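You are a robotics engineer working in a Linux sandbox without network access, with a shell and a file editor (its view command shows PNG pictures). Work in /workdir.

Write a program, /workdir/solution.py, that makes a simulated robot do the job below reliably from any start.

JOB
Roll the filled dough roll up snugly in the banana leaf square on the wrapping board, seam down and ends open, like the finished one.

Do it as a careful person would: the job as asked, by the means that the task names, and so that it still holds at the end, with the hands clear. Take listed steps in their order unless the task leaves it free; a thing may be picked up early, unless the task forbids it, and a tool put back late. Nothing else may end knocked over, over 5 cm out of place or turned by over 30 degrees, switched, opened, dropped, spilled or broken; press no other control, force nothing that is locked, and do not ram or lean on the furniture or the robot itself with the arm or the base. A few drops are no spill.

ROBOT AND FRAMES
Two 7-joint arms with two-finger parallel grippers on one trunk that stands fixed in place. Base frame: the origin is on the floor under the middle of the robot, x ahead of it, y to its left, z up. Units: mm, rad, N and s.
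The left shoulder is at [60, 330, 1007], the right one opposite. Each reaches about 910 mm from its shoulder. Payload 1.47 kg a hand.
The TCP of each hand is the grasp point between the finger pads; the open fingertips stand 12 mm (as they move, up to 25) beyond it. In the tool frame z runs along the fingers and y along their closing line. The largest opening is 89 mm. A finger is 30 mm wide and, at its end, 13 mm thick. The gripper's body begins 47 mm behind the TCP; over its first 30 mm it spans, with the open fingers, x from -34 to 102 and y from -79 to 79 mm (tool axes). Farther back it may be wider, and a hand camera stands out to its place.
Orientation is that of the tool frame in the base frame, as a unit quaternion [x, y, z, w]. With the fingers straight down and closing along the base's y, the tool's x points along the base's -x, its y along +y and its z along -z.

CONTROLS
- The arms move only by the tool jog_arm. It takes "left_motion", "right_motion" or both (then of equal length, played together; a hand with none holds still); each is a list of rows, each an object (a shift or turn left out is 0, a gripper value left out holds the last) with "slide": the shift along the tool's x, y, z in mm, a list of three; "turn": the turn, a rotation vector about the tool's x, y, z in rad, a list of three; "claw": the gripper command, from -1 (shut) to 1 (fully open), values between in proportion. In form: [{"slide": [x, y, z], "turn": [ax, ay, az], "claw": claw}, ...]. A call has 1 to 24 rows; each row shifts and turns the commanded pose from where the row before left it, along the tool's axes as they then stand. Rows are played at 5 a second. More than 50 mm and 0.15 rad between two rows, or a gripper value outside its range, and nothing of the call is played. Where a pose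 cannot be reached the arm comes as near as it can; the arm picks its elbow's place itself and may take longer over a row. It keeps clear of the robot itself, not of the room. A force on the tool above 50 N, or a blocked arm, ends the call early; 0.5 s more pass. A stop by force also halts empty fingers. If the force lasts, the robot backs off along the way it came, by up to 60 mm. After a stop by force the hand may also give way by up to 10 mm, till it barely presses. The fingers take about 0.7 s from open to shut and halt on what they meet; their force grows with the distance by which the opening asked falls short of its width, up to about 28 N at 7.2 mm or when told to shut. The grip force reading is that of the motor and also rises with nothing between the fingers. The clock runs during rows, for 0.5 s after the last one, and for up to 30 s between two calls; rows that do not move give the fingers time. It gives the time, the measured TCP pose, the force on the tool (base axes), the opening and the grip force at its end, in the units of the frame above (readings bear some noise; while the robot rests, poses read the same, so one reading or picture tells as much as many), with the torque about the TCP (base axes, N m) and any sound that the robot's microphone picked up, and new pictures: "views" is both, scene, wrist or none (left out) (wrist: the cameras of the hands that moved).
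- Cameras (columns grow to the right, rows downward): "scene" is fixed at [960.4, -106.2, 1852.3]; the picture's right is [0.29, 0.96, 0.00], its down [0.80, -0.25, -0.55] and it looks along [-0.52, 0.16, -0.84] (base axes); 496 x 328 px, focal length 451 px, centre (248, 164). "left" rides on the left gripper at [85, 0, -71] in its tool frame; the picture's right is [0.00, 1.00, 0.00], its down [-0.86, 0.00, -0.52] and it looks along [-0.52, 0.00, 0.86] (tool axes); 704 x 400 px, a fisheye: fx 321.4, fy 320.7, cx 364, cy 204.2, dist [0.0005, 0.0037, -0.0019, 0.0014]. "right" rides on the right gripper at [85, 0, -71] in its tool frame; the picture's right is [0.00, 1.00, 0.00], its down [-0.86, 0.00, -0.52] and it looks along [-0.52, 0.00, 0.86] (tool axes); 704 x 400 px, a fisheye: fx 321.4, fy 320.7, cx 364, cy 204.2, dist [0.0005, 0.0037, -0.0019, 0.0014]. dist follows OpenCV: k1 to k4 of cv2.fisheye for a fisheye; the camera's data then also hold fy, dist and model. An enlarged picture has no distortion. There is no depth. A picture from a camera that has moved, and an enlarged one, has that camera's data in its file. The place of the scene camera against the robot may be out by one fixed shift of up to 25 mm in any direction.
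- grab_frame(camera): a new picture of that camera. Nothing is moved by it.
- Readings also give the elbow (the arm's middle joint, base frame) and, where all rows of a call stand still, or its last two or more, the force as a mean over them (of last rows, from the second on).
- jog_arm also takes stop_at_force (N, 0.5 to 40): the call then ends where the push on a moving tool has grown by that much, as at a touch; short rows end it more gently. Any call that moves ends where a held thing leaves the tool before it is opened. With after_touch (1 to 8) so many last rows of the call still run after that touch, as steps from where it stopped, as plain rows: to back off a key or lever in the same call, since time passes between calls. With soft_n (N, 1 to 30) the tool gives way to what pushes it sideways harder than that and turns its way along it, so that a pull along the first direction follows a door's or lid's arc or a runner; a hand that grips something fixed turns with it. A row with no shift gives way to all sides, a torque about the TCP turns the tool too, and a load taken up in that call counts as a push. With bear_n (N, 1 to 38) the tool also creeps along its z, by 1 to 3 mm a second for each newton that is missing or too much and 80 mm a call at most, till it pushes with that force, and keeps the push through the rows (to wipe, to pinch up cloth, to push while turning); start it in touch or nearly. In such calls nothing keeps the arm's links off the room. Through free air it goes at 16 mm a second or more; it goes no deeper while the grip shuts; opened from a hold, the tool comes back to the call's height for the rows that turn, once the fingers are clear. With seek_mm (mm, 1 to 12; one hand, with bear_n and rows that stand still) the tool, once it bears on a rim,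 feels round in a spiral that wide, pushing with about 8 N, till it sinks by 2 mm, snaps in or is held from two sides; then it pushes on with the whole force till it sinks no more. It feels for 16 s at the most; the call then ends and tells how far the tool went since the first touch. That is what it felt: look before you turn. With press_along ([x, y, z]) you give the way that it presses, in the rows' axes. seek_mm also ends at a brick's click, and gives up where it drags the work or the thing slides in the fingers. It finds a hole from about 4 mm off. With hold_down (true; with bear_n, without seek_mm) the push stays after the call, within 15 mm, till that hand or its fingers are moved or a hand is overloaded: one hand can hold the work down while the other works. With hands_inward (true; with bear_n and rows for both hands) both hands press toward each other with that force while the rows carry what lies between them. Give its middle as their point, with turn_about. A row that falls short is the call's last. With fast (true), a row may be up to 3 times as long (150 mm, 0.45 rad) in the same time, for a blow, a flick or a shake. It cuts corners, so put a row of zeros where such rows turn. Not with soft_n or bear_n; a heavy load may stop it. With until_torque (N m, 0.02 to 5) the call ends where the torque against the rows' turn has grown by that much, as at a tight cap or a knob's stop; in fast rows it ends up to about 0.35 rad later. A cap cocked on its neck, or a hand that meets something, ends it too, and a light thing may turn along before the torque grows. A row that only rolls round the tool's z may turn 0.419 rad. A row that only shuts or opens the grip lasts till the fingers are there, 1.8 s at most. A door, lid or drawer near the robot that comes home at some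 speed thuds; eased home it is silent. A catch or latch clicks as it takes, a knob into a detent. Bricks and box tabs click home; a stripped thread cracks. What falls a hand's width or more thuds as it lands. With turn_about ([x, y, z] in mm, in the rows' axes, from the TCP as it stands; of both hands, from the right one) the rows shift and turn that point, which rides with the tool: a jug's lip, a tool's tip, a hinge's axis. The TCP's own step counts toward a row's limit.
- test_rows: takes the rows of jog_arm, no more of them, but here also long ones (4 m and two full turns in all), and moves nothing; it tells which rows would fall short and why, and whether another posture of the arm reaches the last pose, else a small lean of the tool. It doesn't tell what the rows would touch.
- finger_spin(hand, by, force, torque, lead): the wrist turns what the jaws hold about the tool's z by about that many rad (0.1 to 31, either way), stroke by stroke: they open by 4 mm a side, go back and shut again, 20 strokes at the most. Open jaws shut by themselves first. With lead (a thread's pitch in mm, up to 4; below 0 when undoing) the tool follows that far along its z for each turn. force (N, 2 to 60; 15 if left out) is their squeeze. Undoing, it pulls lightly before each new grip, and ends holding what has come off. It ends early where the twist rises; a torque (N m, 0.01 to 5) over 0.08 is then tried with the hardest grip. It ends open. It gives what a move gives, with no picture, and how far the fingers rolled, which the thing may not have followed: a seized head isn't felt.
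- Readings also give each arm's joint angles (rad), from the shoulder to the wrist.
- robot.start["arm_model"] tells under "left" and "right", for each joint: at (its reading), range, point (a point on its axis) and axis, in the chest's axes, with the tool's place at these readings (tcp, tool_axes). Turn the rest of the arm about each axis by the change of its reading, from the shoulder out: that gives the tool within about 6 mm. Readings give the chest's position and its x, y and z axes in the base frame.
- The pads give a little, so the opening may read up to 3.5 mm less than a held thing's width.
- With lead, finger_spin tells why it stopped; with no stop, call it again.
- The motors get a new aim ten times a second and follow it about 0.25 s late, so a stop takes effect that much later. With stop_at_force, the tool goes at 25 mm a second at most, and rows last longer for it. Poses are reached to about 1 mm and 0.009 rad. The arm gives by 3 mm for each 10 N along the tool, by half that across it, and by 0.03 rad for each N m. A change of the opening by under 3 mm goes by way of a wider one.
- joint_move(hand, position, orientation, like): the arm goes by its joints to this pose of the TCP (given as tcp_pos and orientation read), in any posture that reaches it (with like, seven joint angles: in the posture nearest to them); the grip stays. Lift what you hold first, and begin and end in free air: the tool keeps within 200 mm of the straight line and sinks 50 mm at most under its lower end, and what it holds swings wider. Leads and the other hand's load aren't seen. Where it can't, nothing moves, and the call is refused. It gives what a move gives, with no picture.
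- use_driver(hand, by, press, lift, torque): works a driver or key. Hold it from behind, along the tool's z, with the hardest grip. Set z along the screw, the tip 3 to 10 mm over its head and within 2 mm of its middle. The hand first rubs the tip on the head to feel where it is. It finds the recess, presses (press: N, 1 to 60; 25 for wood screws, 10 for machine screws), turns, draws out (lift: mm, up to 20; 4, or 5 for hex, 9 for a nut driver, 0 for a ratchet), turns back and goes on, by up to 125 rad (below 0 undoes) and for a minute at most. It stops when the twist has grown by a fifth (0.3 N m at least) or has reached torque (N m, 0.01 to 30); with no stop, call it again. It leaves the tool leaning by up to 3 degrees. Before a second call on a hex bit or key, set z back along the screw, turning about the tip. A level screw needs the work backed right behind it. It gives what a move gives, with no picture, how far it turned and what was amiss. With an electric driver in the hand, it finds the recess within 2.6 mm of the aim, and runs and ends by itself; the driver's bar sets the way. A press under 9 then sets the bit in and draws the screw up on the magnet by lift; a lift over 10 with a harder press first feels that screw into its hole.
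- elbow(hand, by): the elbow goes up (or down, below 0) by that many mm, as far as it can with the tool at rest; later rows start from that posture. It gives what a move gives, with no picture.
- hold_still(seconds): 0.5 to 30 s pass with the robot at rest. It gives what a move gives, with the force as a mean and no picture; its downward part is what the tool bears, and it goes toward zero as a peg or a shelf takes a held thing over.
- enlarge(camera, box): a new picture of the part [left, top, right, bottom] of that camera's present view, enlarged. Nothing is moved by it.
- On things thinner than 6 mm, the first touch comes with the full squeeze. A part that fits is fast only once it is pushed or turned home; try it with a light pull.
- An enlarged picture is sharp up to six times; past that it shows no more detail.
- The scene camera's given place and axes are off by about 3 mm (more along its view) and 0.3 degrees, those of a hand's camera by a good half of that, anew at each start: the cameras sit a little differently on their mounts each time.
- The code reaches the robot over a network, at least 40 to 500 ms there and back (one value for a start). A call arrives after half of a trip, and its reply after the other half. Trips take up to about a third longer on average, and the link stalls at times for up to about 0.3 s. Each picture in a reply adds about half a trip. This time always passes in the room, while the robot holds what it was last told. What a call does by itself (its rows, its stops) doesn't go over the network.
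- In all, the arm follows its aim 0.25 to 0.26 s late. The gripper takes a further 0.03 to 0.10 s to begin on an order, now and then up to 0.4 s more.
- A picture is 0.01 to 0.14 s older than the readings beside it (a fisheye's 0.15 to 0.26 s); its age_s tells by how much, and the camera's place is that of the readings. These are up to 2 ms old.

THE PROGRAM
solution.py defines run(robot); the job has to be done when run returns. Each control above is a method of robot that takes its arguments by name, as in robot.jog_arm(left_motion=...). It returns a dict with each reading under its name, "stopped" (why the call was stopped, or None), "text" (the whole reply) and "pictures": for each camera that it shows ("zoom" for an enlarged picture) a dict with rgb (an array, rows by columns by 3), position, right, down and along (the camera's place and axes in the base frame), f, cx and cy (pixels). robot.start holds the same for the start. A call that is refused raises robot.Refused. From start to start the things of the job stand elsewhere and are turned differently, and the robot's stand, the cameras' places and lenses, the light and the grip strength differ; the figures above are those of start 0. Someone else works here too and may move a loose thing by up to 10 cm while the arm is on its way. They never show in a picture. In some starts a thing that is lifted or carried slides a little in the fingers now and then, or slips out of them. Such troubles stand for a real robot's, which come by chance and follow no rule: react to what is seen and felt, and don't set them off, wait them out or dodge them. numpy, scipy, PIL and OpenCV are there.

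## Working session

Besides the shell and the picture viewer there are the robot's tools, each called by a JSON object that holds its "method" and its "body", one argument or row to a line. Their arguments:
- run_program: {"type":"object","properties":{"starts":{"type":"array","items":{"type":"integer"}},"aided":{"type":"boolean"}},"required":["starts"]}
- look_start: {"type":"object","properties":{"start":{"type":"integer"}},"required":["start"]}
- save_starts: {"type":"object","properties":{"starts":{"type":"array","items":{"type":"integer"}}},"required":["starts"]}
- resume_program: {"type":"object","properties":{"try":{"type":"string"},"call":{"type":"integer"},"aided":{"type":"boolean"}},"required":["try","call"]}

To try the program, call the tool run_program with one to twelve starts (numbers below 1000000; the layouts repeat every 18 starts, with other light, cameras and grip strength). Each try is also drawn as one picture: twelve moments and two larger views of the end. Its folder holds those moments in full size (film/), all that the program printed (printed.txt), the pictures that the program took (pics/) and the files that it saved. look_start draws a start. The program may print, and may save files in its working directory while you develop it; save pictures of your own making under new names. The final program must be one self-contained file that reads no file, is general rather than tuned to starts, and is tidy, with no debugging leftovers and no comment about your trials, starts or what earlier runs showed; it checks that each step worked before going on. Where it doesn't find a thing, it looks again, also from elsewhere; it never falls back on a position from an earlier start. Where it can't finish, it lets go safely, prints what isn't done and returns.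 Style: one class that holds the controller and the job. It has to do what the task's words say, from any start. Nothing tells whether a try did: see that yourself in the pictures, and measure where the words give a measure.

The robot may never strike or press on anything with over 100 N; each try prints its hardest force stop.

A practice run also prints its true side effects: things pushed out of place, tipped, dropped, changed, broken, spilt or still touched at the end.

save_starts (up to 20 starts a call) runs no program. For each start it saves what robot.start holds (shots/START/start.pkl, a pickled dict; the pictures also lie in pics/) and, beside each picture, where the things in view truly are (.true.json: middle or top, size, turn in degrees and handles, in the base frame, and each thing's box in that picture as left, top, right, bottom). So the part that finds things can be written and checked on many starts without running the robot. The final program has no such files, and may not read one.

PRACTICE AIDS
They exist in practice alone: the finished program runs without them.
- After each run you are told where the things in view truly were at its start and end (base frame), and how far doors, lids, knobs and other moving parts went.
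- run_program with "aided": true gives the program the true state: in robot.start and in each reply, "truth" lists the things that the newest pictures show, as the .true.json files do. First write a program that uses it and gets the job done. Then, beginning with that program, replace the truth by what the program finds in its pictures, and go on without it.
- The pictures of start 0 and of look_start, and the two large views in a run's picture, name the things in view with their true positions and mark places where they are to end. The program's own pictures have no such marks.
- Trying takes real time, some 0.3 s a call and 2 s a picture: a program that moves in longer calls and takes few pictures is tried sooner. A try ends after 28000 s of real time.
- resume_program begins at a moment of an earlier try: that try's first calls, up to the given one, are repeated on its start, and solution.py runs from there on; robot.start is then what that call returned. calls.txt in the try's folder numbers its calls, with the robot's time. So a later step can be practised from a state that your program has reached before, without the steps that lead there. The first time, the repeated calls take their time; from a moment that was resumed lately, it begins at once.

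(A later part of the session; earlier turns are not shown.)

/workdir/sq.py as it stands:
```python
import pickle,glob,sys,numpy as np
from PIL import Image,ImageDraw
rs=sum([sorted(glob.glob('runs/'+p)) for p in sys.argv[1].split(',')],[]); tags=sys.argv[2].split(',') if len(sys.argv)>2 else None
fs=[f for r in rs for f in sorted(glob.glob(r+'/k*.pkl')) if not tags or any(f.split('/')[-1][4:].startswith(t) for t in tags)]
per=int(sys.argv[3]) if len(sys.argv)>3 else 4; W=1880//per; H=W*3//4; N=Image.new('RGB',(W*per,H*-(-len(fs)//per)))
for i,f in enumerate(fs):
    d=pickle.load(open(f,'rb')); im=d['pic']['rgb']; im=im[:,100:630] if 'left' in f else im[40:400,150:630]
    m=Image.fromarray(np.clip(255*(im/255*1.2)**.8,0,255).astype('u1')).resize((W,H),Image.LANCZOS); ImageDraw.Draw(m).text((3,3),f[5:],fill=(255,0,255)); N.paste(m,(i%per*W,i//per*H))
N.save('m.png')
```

{"method": "run_program", "body": {
  "starts": [6,11,12,13,3,44,7,15,4,5,9,1],
  "aided": true
}}

```text
start 6: the program ran to its end; ended at 257 s after 151 calls; force stops 0; side effects: none; picture: runs/075_start6/film.png
truly, at the start (base frame, mm): banana leaf square middle [628.0, -74.0, 818.0]; filled dough roll middle [356.0, 176.0, 808.0], turned -162.0 degrees; blue saucer middle [435.0, 74.0, 808.0], turned 135.0 degrees; wrapping board middle [630.0, -72.0, 809.0], turned -47.0 degrees; starch tub lid middle [693.0, 127.0, 897.0], turned 135.0 degrees; steel mixing bowl middle [615.0, 332.0, 845.0], turned 135.0 degrees; starch tub middle [693.0, 127.0, 850.0], turned 135.0 degrees; finished leaf roll middle [781.0, -272.0, 815.0], turned -53.0 degrees; white saucer middle [781.0, -272.0, 808.0], turned 135.0 degrees
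truly, at the end (base frame, mm): banana leaf square middle [600.0, -103.0, 830.0]; filled dough roll middle [599.0, -104.0, 827.0], turned 132.0 degrees; blue saucer middle [435.0, 74.0, 808.0], turned 135.0 degrees; wrapping board middle [630.0, -72.0, 809.0], turned -47.0 degrees; starch tub lid middle [693.0, 127.0, 897.0], turned 135.0 degrees; starch tub middle [693.0, 127.0, 850.0], turned 135.0 degrees; finished leaf roll middle [781.0, -272.0, 815.0], turned -53.0 degrees; white saucer middle [781.0, -272.0, 808.0], turned 135.0 degrees; steel mixing bowl middle [615.0, 332.0, 845.0], turned 135.0 degrees; bean tub lid middle [788.0, 244.0, 897.0], turned 135.0 degrees; bean tub middle [788.0, 244.0, 850.0], turned 135.0 degrees
variant {'TWICE': 1}
cal [-1.1  0.4  0. ]
long 89.9 dv 1
overh t159 c 71.3 (-20 -57 -1) (83 -60 5) (-17 58 -1) (87 55 5) top 30 D [72. -2.  9.] y0 t2
let (49 -59 13) (107 -57 7) (47 56 7) (104 59 9) top 20 D [72. -2.  9.] y1 t3
   lean D +5.6 t2 [-13  46 -25  35] top 25 F 0.3 L -0.1
   up37 D +6.4 t7 [-11  39 -20  37] top 23 F 0.8 L 0.3
   lean D +0.7 t2 [ -9  41 -23  34] top 28 F 0.9 L -0.3
   up33 D +0.7 t2 [-10  37 -23  33] top 25 F 0.2 L -0.5
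   w 25.8 16.4
grip   t214 (58 -60 13) (104 -56 8) (47 52 7) (102 59 0) top 28 D [72. -2. 10.] y-1 t0
   lifted True 25.8 15.8
hang (-61 -58 8) (-17 -54 -3) (-74 54 3) (-23 61 -9) top 24 D [-49.1   0.2   6. ] y-1 t0
roll t256 29..69 (36 -60 11) (70 -60 5) (26 52 6) (69 58 9) top 27 D [51.5 -2.   9. ] y-1 t3
CLOSED

start 11: the program ran to its end; ended at 252 s after 152 calls; force stops 0; side effects: none; picture: runs/075_start11/film.png
truly, at the start (base frame, mm): banana leaf square middle [629.0, -87.0, 818.0]; filled dough roll middle [487.0, 124.0, 813.0], turned -126.0 degrees; blue saucer middle [479.0, 155.0, 808.0], turned 153.0 degrees; starch tub lid middle [693.0, 127.0, 897.0], turned 135.0 degrees; steel mixing bowl middle [615.0, 332.0, 845.0], turned 135.0 degrees; starch tub middle [693.0, 127.0, 850.0], turned 135.0 degrees; bean tub lid middle [788.0, 244.0, 897.0], turned 135.0 degrees; wrapping board middle [631.0, -85.0, 809.0], turned -44.0 degrees; bean tub middle [788.0, 244.0, 850.0], turned 135.0 degrees
truly, at the end (base frame, mm): banana leaf square middle [600.0, -115.0, 829.0]; filled dough roll middle [599.0, -116.0, 827.0], turned 136.0 degrees; wrapping board middle [631.0, -85.0, 809.0], turned -44.0 degrees; blue saucer middle [479.0, 155.0, 808.0], turned 153.0 degrees; starch tub lid middle [693.0, 127.0, 897.0], turned 135.0 degrees; starch tub middle [693.0, 127.0, 850.0], turned 135.0 degrees; finished leaf roll middle [781.0, -272.0, 815.0], turned -53.0 degrees; white saucer middle [781.0, -272.0, 808.0], turned 135.0 degrees; steel mixing bowl middle [615.0, 332.0, 845.0], turned 135.0 degrees; bean tub lid middle [788.0, 244.0, 897.0], turned 135.0 degrees; bean tub middle [788.0, 244.0, 850.0],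 turned 135.0 degrees
variant {'TWICE': 1}
cal [-2.6  0.3 -0. ]
   hold? False 21.4 0.1 None t 38.5
The dough is not in the hand; looking for it again.
long 90.0 dv -0
overh t158 c 71.5 (-20 -57 -1) (84 -59 12) (-18 57 -1) (87 56 4) top 34 D [71.3 -1.   9. ] y2 t4
let (50 -58 14) (110 -54 7) (47 56 9) (104 60 8) top 19 D [71.3 -1.   9. ] y2 t5
   lean D +4.1 t5 [-15  44 -24  35] top 24 F -0.5 L -0.4
   up37 D +6.9 t6 [-11  41 -18  37] top 22 F 0.5 L 0.3
   STOP t204 stopped in row 4 (right hand): the held thing left the tool; the comma move grip_roll
   lean D -0.2 t2 [-15  40 -23  34] top 26 F 0.5 L 0.7
   up33 D -0.2 t2 [-15  33 -23  34] top 25 F 0.6 L 0.4
   w 26.1 14.6
grip   t212 (60 -55 11) (103 -53 4) (48 57 8) (104 61 0) top 28 D [72.7  1.9  9. ] y1 t0
   lifted True 25.5 14.0
hang (-60 -57 8) (-20 -54 -3) (-72 56 4) (-20 59 -9) top 25 D [-48.9  -0.1   6. ] y1 t1
roll t251 33..70 (35 -57 15) (71 -58 5) (29 57 7) (71 61 8) top 26 D [51.5  0.6  9. ] y1 t7
CLOSED

start 12: the program ran to its end; ended at 239 s after 133 calls; force stops 0; side effects: none; picture: runs/075_start12/film.png
truly, at the start (base frame, mm): banana leaf square middle [590.0, -64.0, 818.0]; filled dough roll middle [419.0, 151.0, 813.0], turned -136.0 degrees; steel mixing bowl middle [580.0, 368.0, 845.0], turned 135.0 degrees; starch tub lid middle [658.0, 163.0, 897.0], turned 135.0 degrees; starch tub middle [658.0, 163.0, 850.0], turned 135.0 degrees; blue saucer middle [388.0, 143.0, 808.0], turned 127.0 degrees; bean tub lid middle [753.0, 279.0, 897.0], turned 135.0 degrees; bean tub middle [753.0, 279.0, 850.0], turned 135.0 degrees; soup spoon middle [725.0, 456.0, 809.0], turned 139.0 degrees; wrapping board middle [592.0, -61.0, 809.0], turned -43.0 degrees
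truly, at the end (base frame, mm): banana leaf square middle [566.0, -95.0, 829.0]; filled dough roll middle [565.0, -95.0, 827.0], turned 138.0 degrees; wrapping board middle [592.0, -61.0, 809.0], turned -43.0 degrees; blue saucer middle [388.0, 143.0, 808.0], turned 127.0 degrees; finished leaf roll middle [746.0, -237.0, 815.0], turned -53.0 degrees; white saucer middle [746.0, -237.0, 808.0], turned 135.0 degrees; starch tub lid middle [658.0, 163.0, 897.0], turned 135.0 degrees; starch tub middle [658.0, 163.0, 850.0], turned 135.0 degrees; steel mixing bowl middle [580.0, 368.0, 845.0], turned 135.0 degrees; bean tub lid middle [753.0, 279.0, 897.0], turned 135.0 degrees; bean tub middle [753.0, 279.0, 850.0], turned 135.0 degrees
variant {'TWICE': 1}
cal [-3.3  1.6  0. ]
long 91.5 dv -0
overh t136 c 72.0 (-22 -57 -2) (85 -62 10) (-17 57 -1) (87 53 5) top 34 D [72.4 -1.5  9. ] y1 t5
let (46 -61 11) (105 -65 11) (53 54 16) (114 50 9) top 19 D [71.7 -2.2  9. ] y1 t4
   lean D +1.1 t4 [-16  43 -20  41] top 25 F -1.0 L -0.4
   up37 D +1.8 t4 [-13  44 -16  43] top 24 F 0.6 L 0.9
   lean D -0.3 t5 [-14  43 -19  42] top 24 F 0.2 L 0.3
   up33 D -0.3 t4 [-13  42 -20  41] top 25 F 0.1 L 0.9
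   w 26.6 14.4
grip   t194 (55 -60 7) (108 -59 0) (49 52 3) (110 57 0) top 26 D [73.1 -2.3  9. ] y1 t6
   lifted True 26.6 14.7
hang (-63 -60 3) (-19 -57 -18) (-70 53 -1) (-20 57 -18) top 22 D [-46.5  -2.1   6. ] y1 t6
roll t238 31..67 (35 -60 7) (66 -62 8) (30 53 5) (69 57 8) top 25 D [52.6 -2.3  9. ] y1 t7
CLOSED

start 13: the program ran to its end; ended at 316 s after 179 calls; force stops 0; side effects: none; picture: runs/075_start13/film.png
truly, at the start (base frame, mm): banana leaf square middle [607.0, -158.0, 818.0]; filled dough roll middle [445.0, 24.0, 813.0], turned 174.0 degrees; blue saucer middle [440.0, 69.0, 808.0], turned 112.0 degrees; starch tub lid middle [693.0, 57.0, 897.0], turned 135.0 degrees; steel mixing bowl middle [615.0, 262.0, 845.0], turned 135.0 degrees; starch tub middle [693.0, 57.0, 850.0], turned 135.0 degrees; wrapping board middle [609.0, -156.0, 809.0], turned -51.0 degrees
truly, at the end (base frame, mm): banana leaf square middle [577.0, -183.0, 830.0]; filled dough roll middle [575.0, -184.0, 827.0], turned 129.0 degrees; wrapping board middle [609.0, -156.0, 809.0], turned -51.0 degrees; blue saucer middle [440.0, 69.0, 808.0], turned 112.0 degrees; starch tub lid middle [693.0, 57.0, 897.0], turned 135.0 degrees; starch tub middle [693.0, 57.0, 850.0], turned 135.0 degrees; finished leaf roll middle [781.0, -343.0, 815.0], turned -53.0 degrees; white saucer middle [781.0, -343.0, 808.0], turned 135.0 degrees; steel mixing bowl middle [615.0, 262.0, 845.0], turned 135.0 degrees; bean tub lid middle [788.0, 173.0, 897.0], turned 135.0 degrees; bean tub middle [788.0, 173.0, 850.0], turned 135.0 degrees
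variant {'TWICE': 1}
cal [-0.7  0.1  0. ]
nudged
long 92.4 dv 1
overh t207 c 70.7 (-22 -56 -2) (85 -58 10) (-21 58 -2) (85 56 3) top 33 D [70.5 -0.2  9. ] y1 t7
let (48 -58 14) (109 -58 9) (48 56 15) (109 56 9) top 20 D [70.5 -0.2  9. ] y2 t6
   lean D +1.2 t7 [-13  46 -19  41] top 23 F -0.1 L 0.2
   up37 D +2.6 t2 [-13  46 -15  42] top 23 F 0.0 L 0.9
   lean D +3.2 t1 [-14  43 -19  44] top 27 F 0.1 L 0.6
   up33 D +2.4 t2 [-16  40 -19  43] top 26 F 0.0 L 0.1
   w 26.6 11.1
grip   t268 (57 -57 8) (108 -55 0) (50 59 9) (110 60 0) top 28 D [71.1  0.6  8. ] y0 t1
   lifted True 26.6 11.1
hang (-61 -57 4) (-21 -55 -18) (-64 59 6) (-18 60 -18) top 24 D [-47.6   0.1   5. ] y0 t3
roll t314 36..67 (37 -58 10) (67 -59 8) (33 57 14) (70 60 3) top 28 D [51.9  0.7  9. ] y0 t6
CLOSED

start 3: the program ran to its end; ended at 362 s after 221 calls; force stops 0; side effects: none; picture: runs/075_start3/film.png
truly, at the start (base frame, mm): banana leaf square middle [662.0, -61.0, 818.0]; filled dough roll middle [514.0, 119.0, 813.0], turned 112.0 degrees; blue saucer middle [489.0, 130.0, 808.0], turned 115.0 degrees; wrapping board middle [664.0, -59.0, 809.0], turned -44.0 degrees; starch tub lid middle [728.0, 163.0, 897.0], turned 135.0 degrees
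truly, at the end (base frame, mm): banana leaf square middle [634.0, -90.0, 830.0]; filled dough roll middle [635.0, -91.0, 827.0], turned -44.0 degrees; wrapping board middle [664.0, -59.0, 809.0], turned -44.0 degrees; blue saucer middle [489.0, 130.0, 808.0], turned 115.0 degrees; finished leaf roll middle [817.0, -237.0, 815.0], turned -53.0 degrees; starch tub lid middle [728.0, 163.0, 897.0], turned 135.0 degrees; starch tub middle [728.0, 163.0, 850.0], turned 135.0 degrees; white saucer middle [817.0, -237.0, 808.0], turned 135.0 degrees; steel mixing bowl middle [651.0, 368.0, 845.0], turned 135.0 degrees; bean tub lid middle [824.0, 279.0, 897.0], turned 135.0 degrees; bean tub middle [824.0, 279.0, 850.0], turned 135.0 degrees
variant {'TWICE': 1}
cal [ 0.4 -0.9 -0. ]
   hold? False 21.8 0.2 None t 42.5
The dough is not in the hand; looking for it again.
long 91.0 dv -0
overh t261 c 69.0 (-22 -58 -2) (83 -59 6) (-22 57 -2) (85 56 3) top 32 D [70.  -2.1  9. ] y2 t6
let (43 -59 8) (100 -63 13) (48 56 15) (108 51 9) top 19 D [70.  -2.1  9. ] y2 t6
   lean D +0.9 t6 [-15  44 -18  43] top 24 F -0.2 L 0.7
   up37 D +1.6 t5 [-13  42 -17  42] top 24 F 1.0 L -0.1
   STOP t311 stopped in row 4 (right hand): the held thing left the tool; the comma move grip_roll
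   lean D +0.9 t7 [-16  39 -17  41] top 26 F -0.4 L -0.6
   up33 D +0.2 t8 [-14  35 -18  39] top 26 F -0.2 L 0.3
   w 26.3 17.3
grip   t319 (59 -61 23) (102 -56 0) (53 57 12) (109 57 0) top 29 D [70.7 -2.8  9. ] y0 t9
   lifted True 26.3 16.7
hang (-62 -58 3) (-22 -56 -13) (-64 58 9) (-15 57 -14) top 27 D [-47.5  -2.8   6. ] y0 t9
roll t361 36..68 (36 -57 12) (66 -60 12) (35 57 10) (71 59 11) top 26 D [53.  -1.8  9. ] y0 t4
CLOSED

start 44: the program ran to its end; ended at 338 s after 211 calls; force stops 0; side effects: none; picture: runs/075_start44/film.png
truly, at the start (base frame, mm): banana leaf square middle [445.0, -142.0, 818.0]; filled dough roll middle [481.0, 163.0, 813.0], turned -176.0 degrees; blue saucer middle [494.0, 120.0, 808.0], turned 111.0 degrees; starch tub lid middle [630.0, -50.0, 897.0], turned 90.0 degrees; wrapping board middle [448.0, -142.0, 809.0], turned -94.0 degrees; starch tub middle [630.0, -50.0, 850.0], turned 90.0 degrees; finished leaf roll middle [410.0, -395.0, 815.0], turned -98.0 degrees; white saucer middle [410.0, -395.0, 808.0], turned 90.0 degrees; steel mixing bowl middle [720.0, 150.0, 845.0], turned 90.0 degrees; bean tub lid middle [780.0, -35.0, 897.0], turned 90.0 degrees
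truly, at the end (base frame, mm): banana leaf square middle [408.0, -147.0, 827.0]; filled dough roll middle [430.0, -145.0, 827.0], turned 93.0 degrees; wrapping board middle [448.0, -142.0, 809.0], turned -94.0 degrees; blue saucer middle [494.0, 120.0, 808.0], turned 111.0 degrees; starch tub lid middle [630.0, -50.0, 897.0], turned 90.0 degrees; starch tub middle [630.0, -50.0, 850.0], turned 90.0 degrees; finished leaf roll middle [410.0, -395.0, 815.0], turned -98.0 degrees; white saucer middle [410.0, -395.0, 808.0], turned 90.0 degrees; steel mixing bowl middle [720.0, 150.0, 845.0], turned 90.0 degrees; bean tub lid middle [780.0, -35.0, 897.0], turned 90.0 degrees; bean tub middle [780.0, -35.0, 850.0], turned 90.0 degrees
variant {}
cal [ 0.5 -0.1 -0. ]
nudged
long 90.6 dv -2
overh t302 c 71.5 (-19 -60 -1) (85 -60 8) (-19 54 -1) (83 55 8) top 42 D [70.6 -2.   9. ] y2 t2
A flap has sprung back; folding both again.
fail   t336 (-4 -69 -1) (105 -58 22) (-15 45 -4) (93 56 8) top 47 D [78.6 -2.5  9. ] y7 t4
SETBACK the long flap does not overhang the board's edge

start 7: the program ran to its end; ended at 295 s after 190 calls; force stops 0; side effects: none; picture: runs/075_start7/film.png
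truly, at the start (base frame, mm): banana leaf square middle [615.0, -92.0, 818.0]; filled dough roll middle [498.0, 108.0, 813.0], turned 114.0 degrees; blue saucer middle [455.0, 86.0, 808.0], turned 137.0 degrees; starch tub lid middle [693.0, 127.0, 897.0], turned 135.0 degrees; steel mixing bowl middle [615.0, 332.0, 845.0], turned 135.0 degrees; wrapping board middle [617.0, -90.0, 809.0], turned -42.0 degrees; starch tub middle [693.0, 127.0, 850.0], turned 135.0 degrees; bean tub lid middle [788.0, 244.0, 897.0], turned 135.0 degrees; bean tub middle [788.0, 244.0, 850.0], turned 135.0 degrees
truly, at the end (base frame, mm): banana leaf square middle [593.0, -125.0, 830.0]; filled dough roll middle [590.0, -125.0, 827.0], turned -42.0 degrees; blue saucer middle [455.0, 86.0, 808.0], turned 137.0 degrees; wrapping board middle [617.0, -90.0, 809.0], turned -42.0 degrees; finished leaf roll middle [781.0, -272.0, 815.0], turned -53.0 degrees; white saucer middle [781.0, -272.0, 808.0], turned 135.0 degrees; starch tub lid middle [693.0, 127.0, 897.0], turned 135.0 degrees; starch tub middle [693.0, 127.0, 850.0], turned 135.0 degrees; steel mixing bowl middle [615.0, 332.0, 845.0], turned 135.0 degrees; bean tub lid middle [788.0, 244.0, 897.0], turned 135.0 degrees; bean tub middle [788.0, 244.0, 850.0], turned 135.0 degrees
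variant {}
cal [-0.3 -0.3  0. ]
nudged
long 92.1 dv -3
overh t158 c 71.0 (-22 -60 -2) (84 -62 12) (-20 54 -1) (85 53 4) top 34 D [71.  -1.2  9. ] y2 t7
A flap has sprung back; folding both again.
long 92.2 dv -3
stand  t181 (-26 -55 -3) (85 -64 20) (-16 60 -1) (90 51 10) top 47 D [70.3 -1.8  9. ] y-2 t7
long 91.5 dv 3
overh t196 c 70.4 (-26 -55 -3) (80 -63 12) (-17 60 -1) (89 51 4) top 32 D [70.3 -1.8  9. ] y-2 t7
let (44 -61 13) (105 -63 10) (54 54 16) (110 51 12) top 22 D [71.  -1.2  9. ] y-2 t3
   lean D +4.9 t7 [-17  43 -17  39] top 24 F 0.9 L 0.1
   guard at lean 5
   up33 D +2.8 t9 [-13  44 -19  41] top 23 F 0.0 L 0.5
The dough has shifted inside the leaf; gripping it again.
   lean D +2.8 t8 [-15  44 -18  39] top 24 F 0.1 L -0.6
   up42 D +4.2 t8 [-10  50 -20  37] top 21 F 0.5 L -0.9
   lean D +1.5 t3 [-15  42 -20  34] top 27 F 0.4 L -0.3
   up33 D +0.7 t3 [-13  35 -20  33] top 27 F -0.6 L 0.7
   w 26.5 13.8
grip   t252 (61 -59 9) (103 -55 0) (54 56 16) (101 59 0) top 30 D [72.5  0.2  9. ] y1 t4
   lifted True 26.6 13.6
hang (-59 -61 5) (-22 -56 -14) (-65 54 12) (-22 58 -11) top 24 D [-46.5  -1.8   5. ] y1 t4
roll t294 35..68 (36 -61 14) (66 -63 13) (32 54 17) (69 58 8) top 26 D [51.2 -1.5  9. ] y0 t8
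CLOSED

start 15: the program ran to its end; ended at 286 s after 179 calls; force stops 0; side effects: none; picture: runs/075_start15/film.png
truly, at the start (base frame, mm): banana leaf square middle [614.0, -174.0, 818.0]; filled dough roll middle [342.0, 28.0, 808.0], turned 63.0 degrees; starch tub lid middle [693.0, 57.0, 897.0], turned 135.0 degrees; blue saucer middle [435.0, 4.0, 808.0], turned 135.0 degrees; starch tub middle [693.0, 57.0, 850.0], turned 135.0 degrees; steel mixing bowl middle [615.0, 262.0, 845.0], turned 135.0 degrees; wrapping board middle [616.0, -172.0, 809.0], turned -42.0 degrees; bean tub lid middle [788.0, 173.0, 897.0], turned 135.0 degrees
truly, at the end (base frame, mm): banana leaf square middle [590.0, -206.0, 829.0]; filled dough roll middle [589.0, -207.0, 827.0], turned 137.0 degrees; blue saucer middle [435.0, 4.0, 808.0], turned 135.0 degrees; wrapping board middle [616.0, -172.0, 809.0], turned -42.0 degrees; finished leaf roll middle [781.0, -343.0, 815.0], turned -53.0 degrees; white saucer middle [781.0, -343.0, 808.0], turned 135.0 degrees; starch tub lid middle [693.0, 57.0, 897.0], turned 135.0 degrees; starch tub middle [693.0, 57.0, 850.0], turned 135.0 degrees; steel mixing bowl middle [615.0, 262.0, 845.0], turned 135.0 degrees; bean tub lid middle [788.0, 173.0, 897.0], turned 135.0 degrees; bean tub middle [788.0, 173.0, 850.0], turned 135.0 degrees
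variant {}
cal [ 0.5  1.1 -0. ]
hold [0. 0. 0.] 68.0
   STOP t50 stopped in row 3 (right hand): the held thing left the tool; the comma move carry
   hold? False 67.8 0.0 stopped in row 3 (right hand): the held thing left the tool; t 50.8
   hold? False 67.8 0.0 stopped in row 3 (right hand): the held thing left the tool; t 50.8
The dough is not in the hand; looking for it again.
   hold? False 21.5 0.0 None t 94.8
The dough is not in the hand; looking for it again.
long 96.1 dv -3
overh t194 c 75.0 (-21 -61 -2) (89 -60 6) (-21 54 -2) (90 55 4) top 34 D [75.2 -1.6  9. ] y1 t2
let (52 -61 11) (117 -63 8) (53 54 16) (120 52 4) top 19 D [75.2 -1.6  9. ] y1 t3
   lean D +0.2 t3 [-17  44 -21  45] top 25 F 0.6 L -0.2
   up33 D +0.9 t9 [-11  55 -18  46] top 23 F 0.3 L 0.0
   w 26.3 12.6
grip   t241 (60 -62 7) (124 -55 0) (52 52 11) (121 57 0) top 23 D [75.1 -3.1 10. ] y0 t7
   lifted True 26.3 12.7
hang (-64 -62 2) (-7 -55 -18) (-69 53 6) (-15 59 -18) top 19 D [-50.2  -3.3   6. ] y0 t8
roll t285 34..67 (35 -61 10) (66 -63 8) (31 53 14) (70 58 6) top 25 D [51.8 -2.6  9. ] y-1 t0
CLOSED

start 4: the program ran to its end; ended at 292 s after 178 calls; force stops 0; side effects: none; picture: runs/075_start4/film.png
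truly, at the start (base frame, mm): banana leaf square middle [636.0, -62.0, 818.0]; filled dough roll middle [520.0, 202.0, 808.0], turned 119.0 degrees; blue saucer middle [449.0, 140.0, 808.0], turned 139.0 degrees; wrapping board middle [638.0, -59.0, 809.0], turned -44.0 degrees; starch tub lid middle [728.0, 163.0, 897.0], turned 135.0 degrees; steel mixing bowl middle [651.0, 368.0, 845.0], turned 135.0 degrees
truly, at the end (base frame, mm): banana leaf square middle [608.0, -90.0, 830.0]; filled dough roll middle [609.0, -94.0, 828.0], turned -43.0 degrees; wrapping board middle [642.0, -57.0, 809.0], turned -45.0 degrees; blue saucer middle [449.0, 140.0, 808.0], turned 139.0 degrees; finished leaf roll middle [817.0, -237.0, 815.0], turned -53.0 degrees; white saucer middle [817.0, -237.0, 808.0], turned 135.0 degrees; starch tub lid middle [728.0, 163.0, 897.0], turned 135.0 degrees; starch tub middle [728.0, 163.0, 850.0], turned 135.0 degrees; steel mixing bowl middle [651.0, 368.0, 845.0], turned 135.0 degrees; bean tub lid middle [824.0, 279.0, 897.0], turned 135.0 degrees; bean tub middle [824.0, 279.0, 850.0], turned 135.0 degrees
variant {}
cal [ 1.1  1.4 -0. ]
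hold [3. 1. 0.] 68.0
long 91.1 dv 1
overh t183 c 72.1 (-20 -57 -1) (85 -58 6) (-18 58 -1) (89 57 10) top 31 D [73.7 -0.5  9. ] y0 t9
let (55 -58 14) (117 -53 18) (52 57 9) (108 60 28) top 28 D [78.6 -1.3  9. ] y-1 t9
   lean D +7.2 t9 [-16  43 -18  40] top 25 F -0.5 L 0.3
   guard at lean 9
   up33 D +5.7 t12 [-16  44 -18  43] top 21 F 0.8 L 0.7
The dough has shifted inside the leaf; gripping it again.
   lean D +5.0 t4 [-16  44 -18  42] top 23 F -1.1 L -0.8
   up42 D +5.0 t5 [-14  47 -19  40] top 22 F 0.4 L -0.4
   lean D +0.1 t7 [-15  40 -20  36] top 27 F 0.4 L 0.0
   up33 D +0.1 t5 [-14  44 -22  33] top 23 F 0.0 L 0.7
   w 26.6 16.3
grip   t248 (60 -60 12) (114 -52 1) (51 54 11) (108 60 0) top 26 D [72.9 -4.   9. ] y0 t7
   lifted True 26.6 16.6
hang (-57 -61 9) (-10 -54 -14) (-65 53 7) (-15 59 -10) top 22 D [-44.5  -5.3   6. ] y0 t6
roll t291 30..68 (39 -61 16) (67 -62 10) (28 52 9) (70 59 9) top 28 D [51.7 -5.2 10. ] y1 t12
CLOSED

start 5: the program ran to its end; ended at 341 s after 187 calls; force stops 0; side effects: none; picture: runs/075_start5/film.png
truly, at the start (base frame, mm): banana leaf square middle [652.0, -128.0, 818.0]; filled dough roll middle [389.0, -14.0, 808.0], turned -65.0 degrees; blue saucer middle [470.0, 39.0, 808.0], turned 135.0 degrees; starch tub lid middle [728.0, 92.0, 897.0], turned 135.0 degrees; steel mixing bowl middle [651.0, 297.0, 845.0], turned 135.0 degrees; starch tub middle [728.0, 92.0, 850.0], turned 135.0 degrees
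truly, at the end (base frame, mm): banana leaf square middle [628.0, -160.0, 828.0]; filled dough roll middle [629.0, -160.0, 828.0], turned 142.0 degrees; blue saucer middle [470.0, 39.0, 808.0], turned 135.0 degrees; wrapping board middle [654.0, -125.0, 809.0], turned -38.0 degrees; finished leaf roll middle [817.0, -308.0, 815.0], turned -53.0 degrees; white saucer middle [817.0, -308.0, 808.0], turned 135.0 degrees; starch tub lid middle [728.0, 92.0, 897.0], turned 135.0 degrees; starch tub middle [728.0, 92.0, 850.0], turned 135.0 degrees; steel mixing bowl middle [651.0, 297.0, 845.0], turned 135.0 degrees; bean tub lid middle [824.0, 209.0, 897.0], turned 135.0 degrees; bean tub middle [824.0, 209.0, 850.0], turned 135.0 degrees
variant {}
cal [ 0.2 -0.3 -0. ]
hold [0. 0. 0.] 68.0
long 91.7 dv -1
overh t230 c 70.9 (-22 -58 -2) (86 -60 10) (-20 57 -2) (88 55 10) top 28 D [71.8 -1.1  9. ] y2 t8
let (48 -60 14) (108 -60 10) (50 56 15) (110 54 7) top 20 D [71.8 -1.1  9. ] y2 t8
   lean D +2.3 t8 [-16  43 -20  40] top 26 F -0.9 L 0.2
   up33 D +0.9 t11 [-13  48 -19  45] top 23 F 1.5 L 1.0
   w 25.9 15.6
grip   t291 (58 -59 7) (117 -56 0) (51 55 11) (117 58 1) top 25 D [72.4 -1.9  9. ] y1 t13
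   lifted True 25.9 15.6
hang (-62 -59 2) (-11 -56 -18) (-67 55 5) (-12 58 -18) top 20 D [-48.7  -1.8   4. ] y0 t15
roll t339 30..67 (34 -59 13) (66 -62 13) (26 52 13) (69 58 4) top 26 D [53.8 -2.5 10. ] y0 t14
CLOSED

start 9: the program ran to its end; ended at 254 s after 145 calls; force stops 0; side effects: none; picture: runs/075_start9/film.png
truly, at the start (base frame, mm): banana leaf square middle [615.0, -148.0, 818.0]; filled dough roll middle [461.0, 132.0, 813.0], turned 16.0 degrees; blue saucer middle [468.0, 86.0, 808.0], turned 129.0 degrees; starch tub lid middle [693.0, 57.0, 897.0], turned 135.0 degrees; steel mixing bowl middle [615.0, 262.0, 845.0], turned 135.0 degrees; wrapping board middle [617.0, -146.0, 809.0], turned -47.0 degrees; starch tub middle [693.0, 57.0, 850.0], turned 135.0 degrees; bean tub lid middle [788.0, 173.0, 897.0], turned 135.0 degrees; bean tub middle [788.0, 173.0, 850.0], turned 135.0 degrees; soup spoon middle [760.0, 350.0, 809.0], turned 139.0 degrees
truly, at the end (base frame, mm): banana leaf square middle [586.0, -177.0, 829.0]; filled dough roll middle [585.0, -177.0, 827.0], turned -46.0 degrees; wrapping board middle [617.0, -146.0, 809.0], turned -47.0 degrees; blue saucer middle [468.0, 86.0, 808.0], turned 129.0 degrees; starch tub lid middle [693.0, 57.0, 897.0], turned 135.0 degrees; starch tub middle [693.0, 57.0, 850.0], turned 135.0 degrees; finished leaf roll middle [781.0, -343.0, 815.0], turned -53.0 degrees; white saucer middle [781.0, -343.0, 808.0], turned 135.0 degrees; steel mixing bowl middle [615.0, 262.0, 845.0], turned 135.0 degrees; bean tub lid middle [788.0, 173.0, 897.0], turned 135.0 degrees; bean tub middle [788.0, 173.0, 850.0], turned 135.0 degrees
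variant {}
cal [-0.6  0.4  0. ]
nudged
long 92.4 dv -4
overh t148 c 71.0 (-20 -61 -2) (84 -59 7) (-23 53 -2) (88 56 7) top 35 D [71.2 -1.2  9. ] y1 t9
let (47 -61 11) (107 -63 12) (49 55 10) (111 52 10) top 20 D [71.2 -1.2  9. ] y1 t7
   lean D +0.2 t8 [-17  42 -20  43] top 27 F -0.2 L 0.0
   guard at lean 0
   up33 D +2.4 t19 [-13  48 -17  47] top 22 F 1.1 L 0.8
The dough has shifted inside the leaf; gripping it again.
   lean D +0.9 t4 [-13  52 -17  47] top 22 F -0.1 L 0.3
   up42 D +0.9 t4 [-11  55 -16  48] top 22 F -0.1 L -0.7
   lean D -0.5 t0 [-14  46 -20  44] top 25 F -0.3 L 0.0
   up33 D -0.5 t0 [-14  44 -20  43] top 25 F -0.3 L -0.1
   w 27.0 24.0
grip   t210 (57 -59 7) (111 -56 0) (51 56 11) (112 58 0) top 26 D [71.9 -0.5  8. ] y0 t1
   lifted True 27.0 24.4
hang (-60 -59 3) (-16 -57 -18) (-67 55 0) (-16 58 -18) top 23 D [-48.4  -0.6   5. ] y0 t2
roll t253 34..66 (36 -59 8) (68 -59 9) (31 55 7) (68 58 7) top 26 D [51.4 -0.5  9. ] y1 t6
CLOSED

start 1: the program ran to its end; ended at 312 s after 158 calls; force stops 0; side effects: none; picture: runs/075_start1/film.png
truly, at the start (base frame, mm): banana leaf square middle [646.0, 17.0, 818.0]; filled dough roll middle [462.0, 147.0, 813.0], turned 34.0 degrees; blue saucer middle [463.0, 186.0, 808.0], turned 139.0 degrees; wrapping board middle [648.0, 19.0, 809.0], turned -41.0 degrees; starch tub lid middle [728.0, 233.0, 897.0], turned 135.0 degrees; steel mixing bowl middle [651.0, 438.0, 845.0], turned 135.0 degrees; starch tub middle [728.0, 233.0, 850.0], turned 135.0 degrees; finished leaf roll middle [817.0, -166.0, 815.0], turned -53.0 degrees; white saucer middle [817.0, -166.0, 808.0], turned 135.0 degrees
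truly, at the end (base frame, mm): banana leaf square middle [624.0, -14.0, 828.0]; filled dough roll middle [624.0, -14.0, 827.0], turned -41.0 degrees; blue saucer middle [463.0, 186.0, 808.0], turned 139.0 degrees; wrapping board middle [648.0, 19.0, 809.0], turned -41.0 degrees; finished leaf roll middle [817.0, -166.0, 815.0], turned -53.0 degrees; white saucer middle [817.0, -166.0, 808.0], turned 135.0 degrees; starch tub lid middle [728.0, 233.0, 897.0], turned 135.0 degrees; starch tub middle [728.0, 233.0, 850.0], turned 135.0 degrees; steel mixing bowl middle [651.0, 438.0, 845.0], turned 135.0 degrees; bean tub lid middle [824.0, 350.0, 897.0], turned 135.0 degrees; bean tub middle [824.0, 350.0, 850.0], turned 135.0 degrees
variant {}
   refused 0 hover the right arm found no way
cal [-0.4 -2.1 -0. ]
   hold? False 22.0 0.0 None t 47.1
The dough is not in the hand; looking for it again.
   STOP t56 out of reach move look_from
   REACH right [ -1.  -0. -31.]
   STOP t57 out of reach move look_from
   REACH right [ -1.  -1. -29.]
long 96.6 dv -2
overh t188 c 72.4 (-24 -60 -3) (85 -60 9) (-24 55 -3) (87 54 4) top 34 D [72.3 -1.4  9. ] y0 t2
let (50 -61 12) (115 -61 7) (50 55 13) (115 55 4) top 20 D [72.3 -1.4  9. ] y1 t2
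   lean D +0.6 t1 [-16  47 -21  45] top 27 F -0.3 L 0.2
   guard at lean 1
   up33 D -0.2 t7 [-15  52 -16  47] top 23 F 0.1 L -0.5
The dough has shifted inside the leaf; gripping it again.
   lean D -0.2 t3 [-16  50 -19  46] top 22 F -0.5 L -1.1
   up42 D +1.3 t2 [-14  55 -16  50] top 21 F -0.6 L 0.0
   STOP t250 stopped in row 5 (right hand): the held thing left the tool; the comma move recentre
   lean D +1.2 t8 [-15  49 -19  45] top 23 F 1.0 L -0.4
   up33 D +1.2 t8 [-14  44 -19  43] top 24 F -0.2 L -0.2
   w 26.7 15.6
grip   t265 (59 -61 5) (113 -56 0) (52 53 8) (114 58 0) top 25 D [73.6 -2.9  9. ] y-1 t9
   lifted True 26.7 15.8
hang (-63 -62 0) (-16 -57 -18) (-68 52 3) (-14 57 -18) top 20 D [-49.   -4.2   4. ] y-1 t9
roll t310 37..70 (40 -62 8) (70 -63 12) (35 53 13) (71 57 11) top 25 D [55.2 -3.1  9. ] y0 t6
CLOSED
```

```bash
cd /workdir; ls runs/075_start44 runs/075_start7 | tr '\n' ' '; python3 sq.py '075_start44,075_start7' dough_on,overh,down,let,reopen,fail,stand 4
```

```text
runs/075_start44: calls.txt film film.png k00_wide_views.pkl k01_calibrate.pkl k02_calibrate.pkl k03_survey.pkl k04_locate_dough.pkl k05_locate_dough.pkl k06_locate_dough.pkl k07_locate_dough.pkl k08_lay_dough.pkl k09_survey.pkl k10_locate_dough.pkl k11_locate_dough.pkl k12_lay_dough.pkl k13_survey.pkl k14_locate_dough.pkl k15_locate_dough.pkl k16_lay_dough.pkl k17_survey.pkl k18_locate_dough.pkl k19_locate_dough.pkl k20_lay_dough.pkl k21_survey.pkl k22_locate_dough.pkl k23_locate_dough.pkl k24_lay_dough.pkl k25_survey.pkl k26_locate_dough.pkl k27_locate_dough.pkl k28_lay_dough.pkl k29_survey.pkl k30_locate_dough.pkl k31_locate_dough.pkl k32_lay_dough.pkl k33_survey.pkl k34_survey.pkl k35_dough_on_leaf.pkl k36_overh.pkl k37_down.pkl k38_reopen.pkl k39_dough_on_leaf.pkl k40_fail.pkl pics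 printed.txt solution.py  runs/075_start7: calls.txt film film.png k00_wide_views.pkl k01_calibrate.pkl k02_calibrate.pkl k03_survey.pkl k04_locate_dough.pkl k05_locate_dough.pkl k06_locate_dough.pkl k07_locate_dough.pkl k08_lay_dough.pkl k09_survey.pkl k10_locate_dough.pkl k11_locate_dough.pkl k12_lay_dough.pkl k13_survey.pkl k14_survey.pkl k15_dough_on_leaf.pkl k16_overh.pkl k17_reopen.pkl k18_dough_on_leaf.pkl k19_stand.pkl k20_dough_on_leaf.pkl k21_overh.pkl k22_down.pkl k23_let.pkl k24_lean.pkl k25_up33.pkl k26_lean.pkl k27_up42.pkl k28_lean.pkl k29_up33.pkl k30_grip.pkl k31_hang.pkl k32_see_roll.pkl pics printed.txt s33_roll.png solution.py 
```

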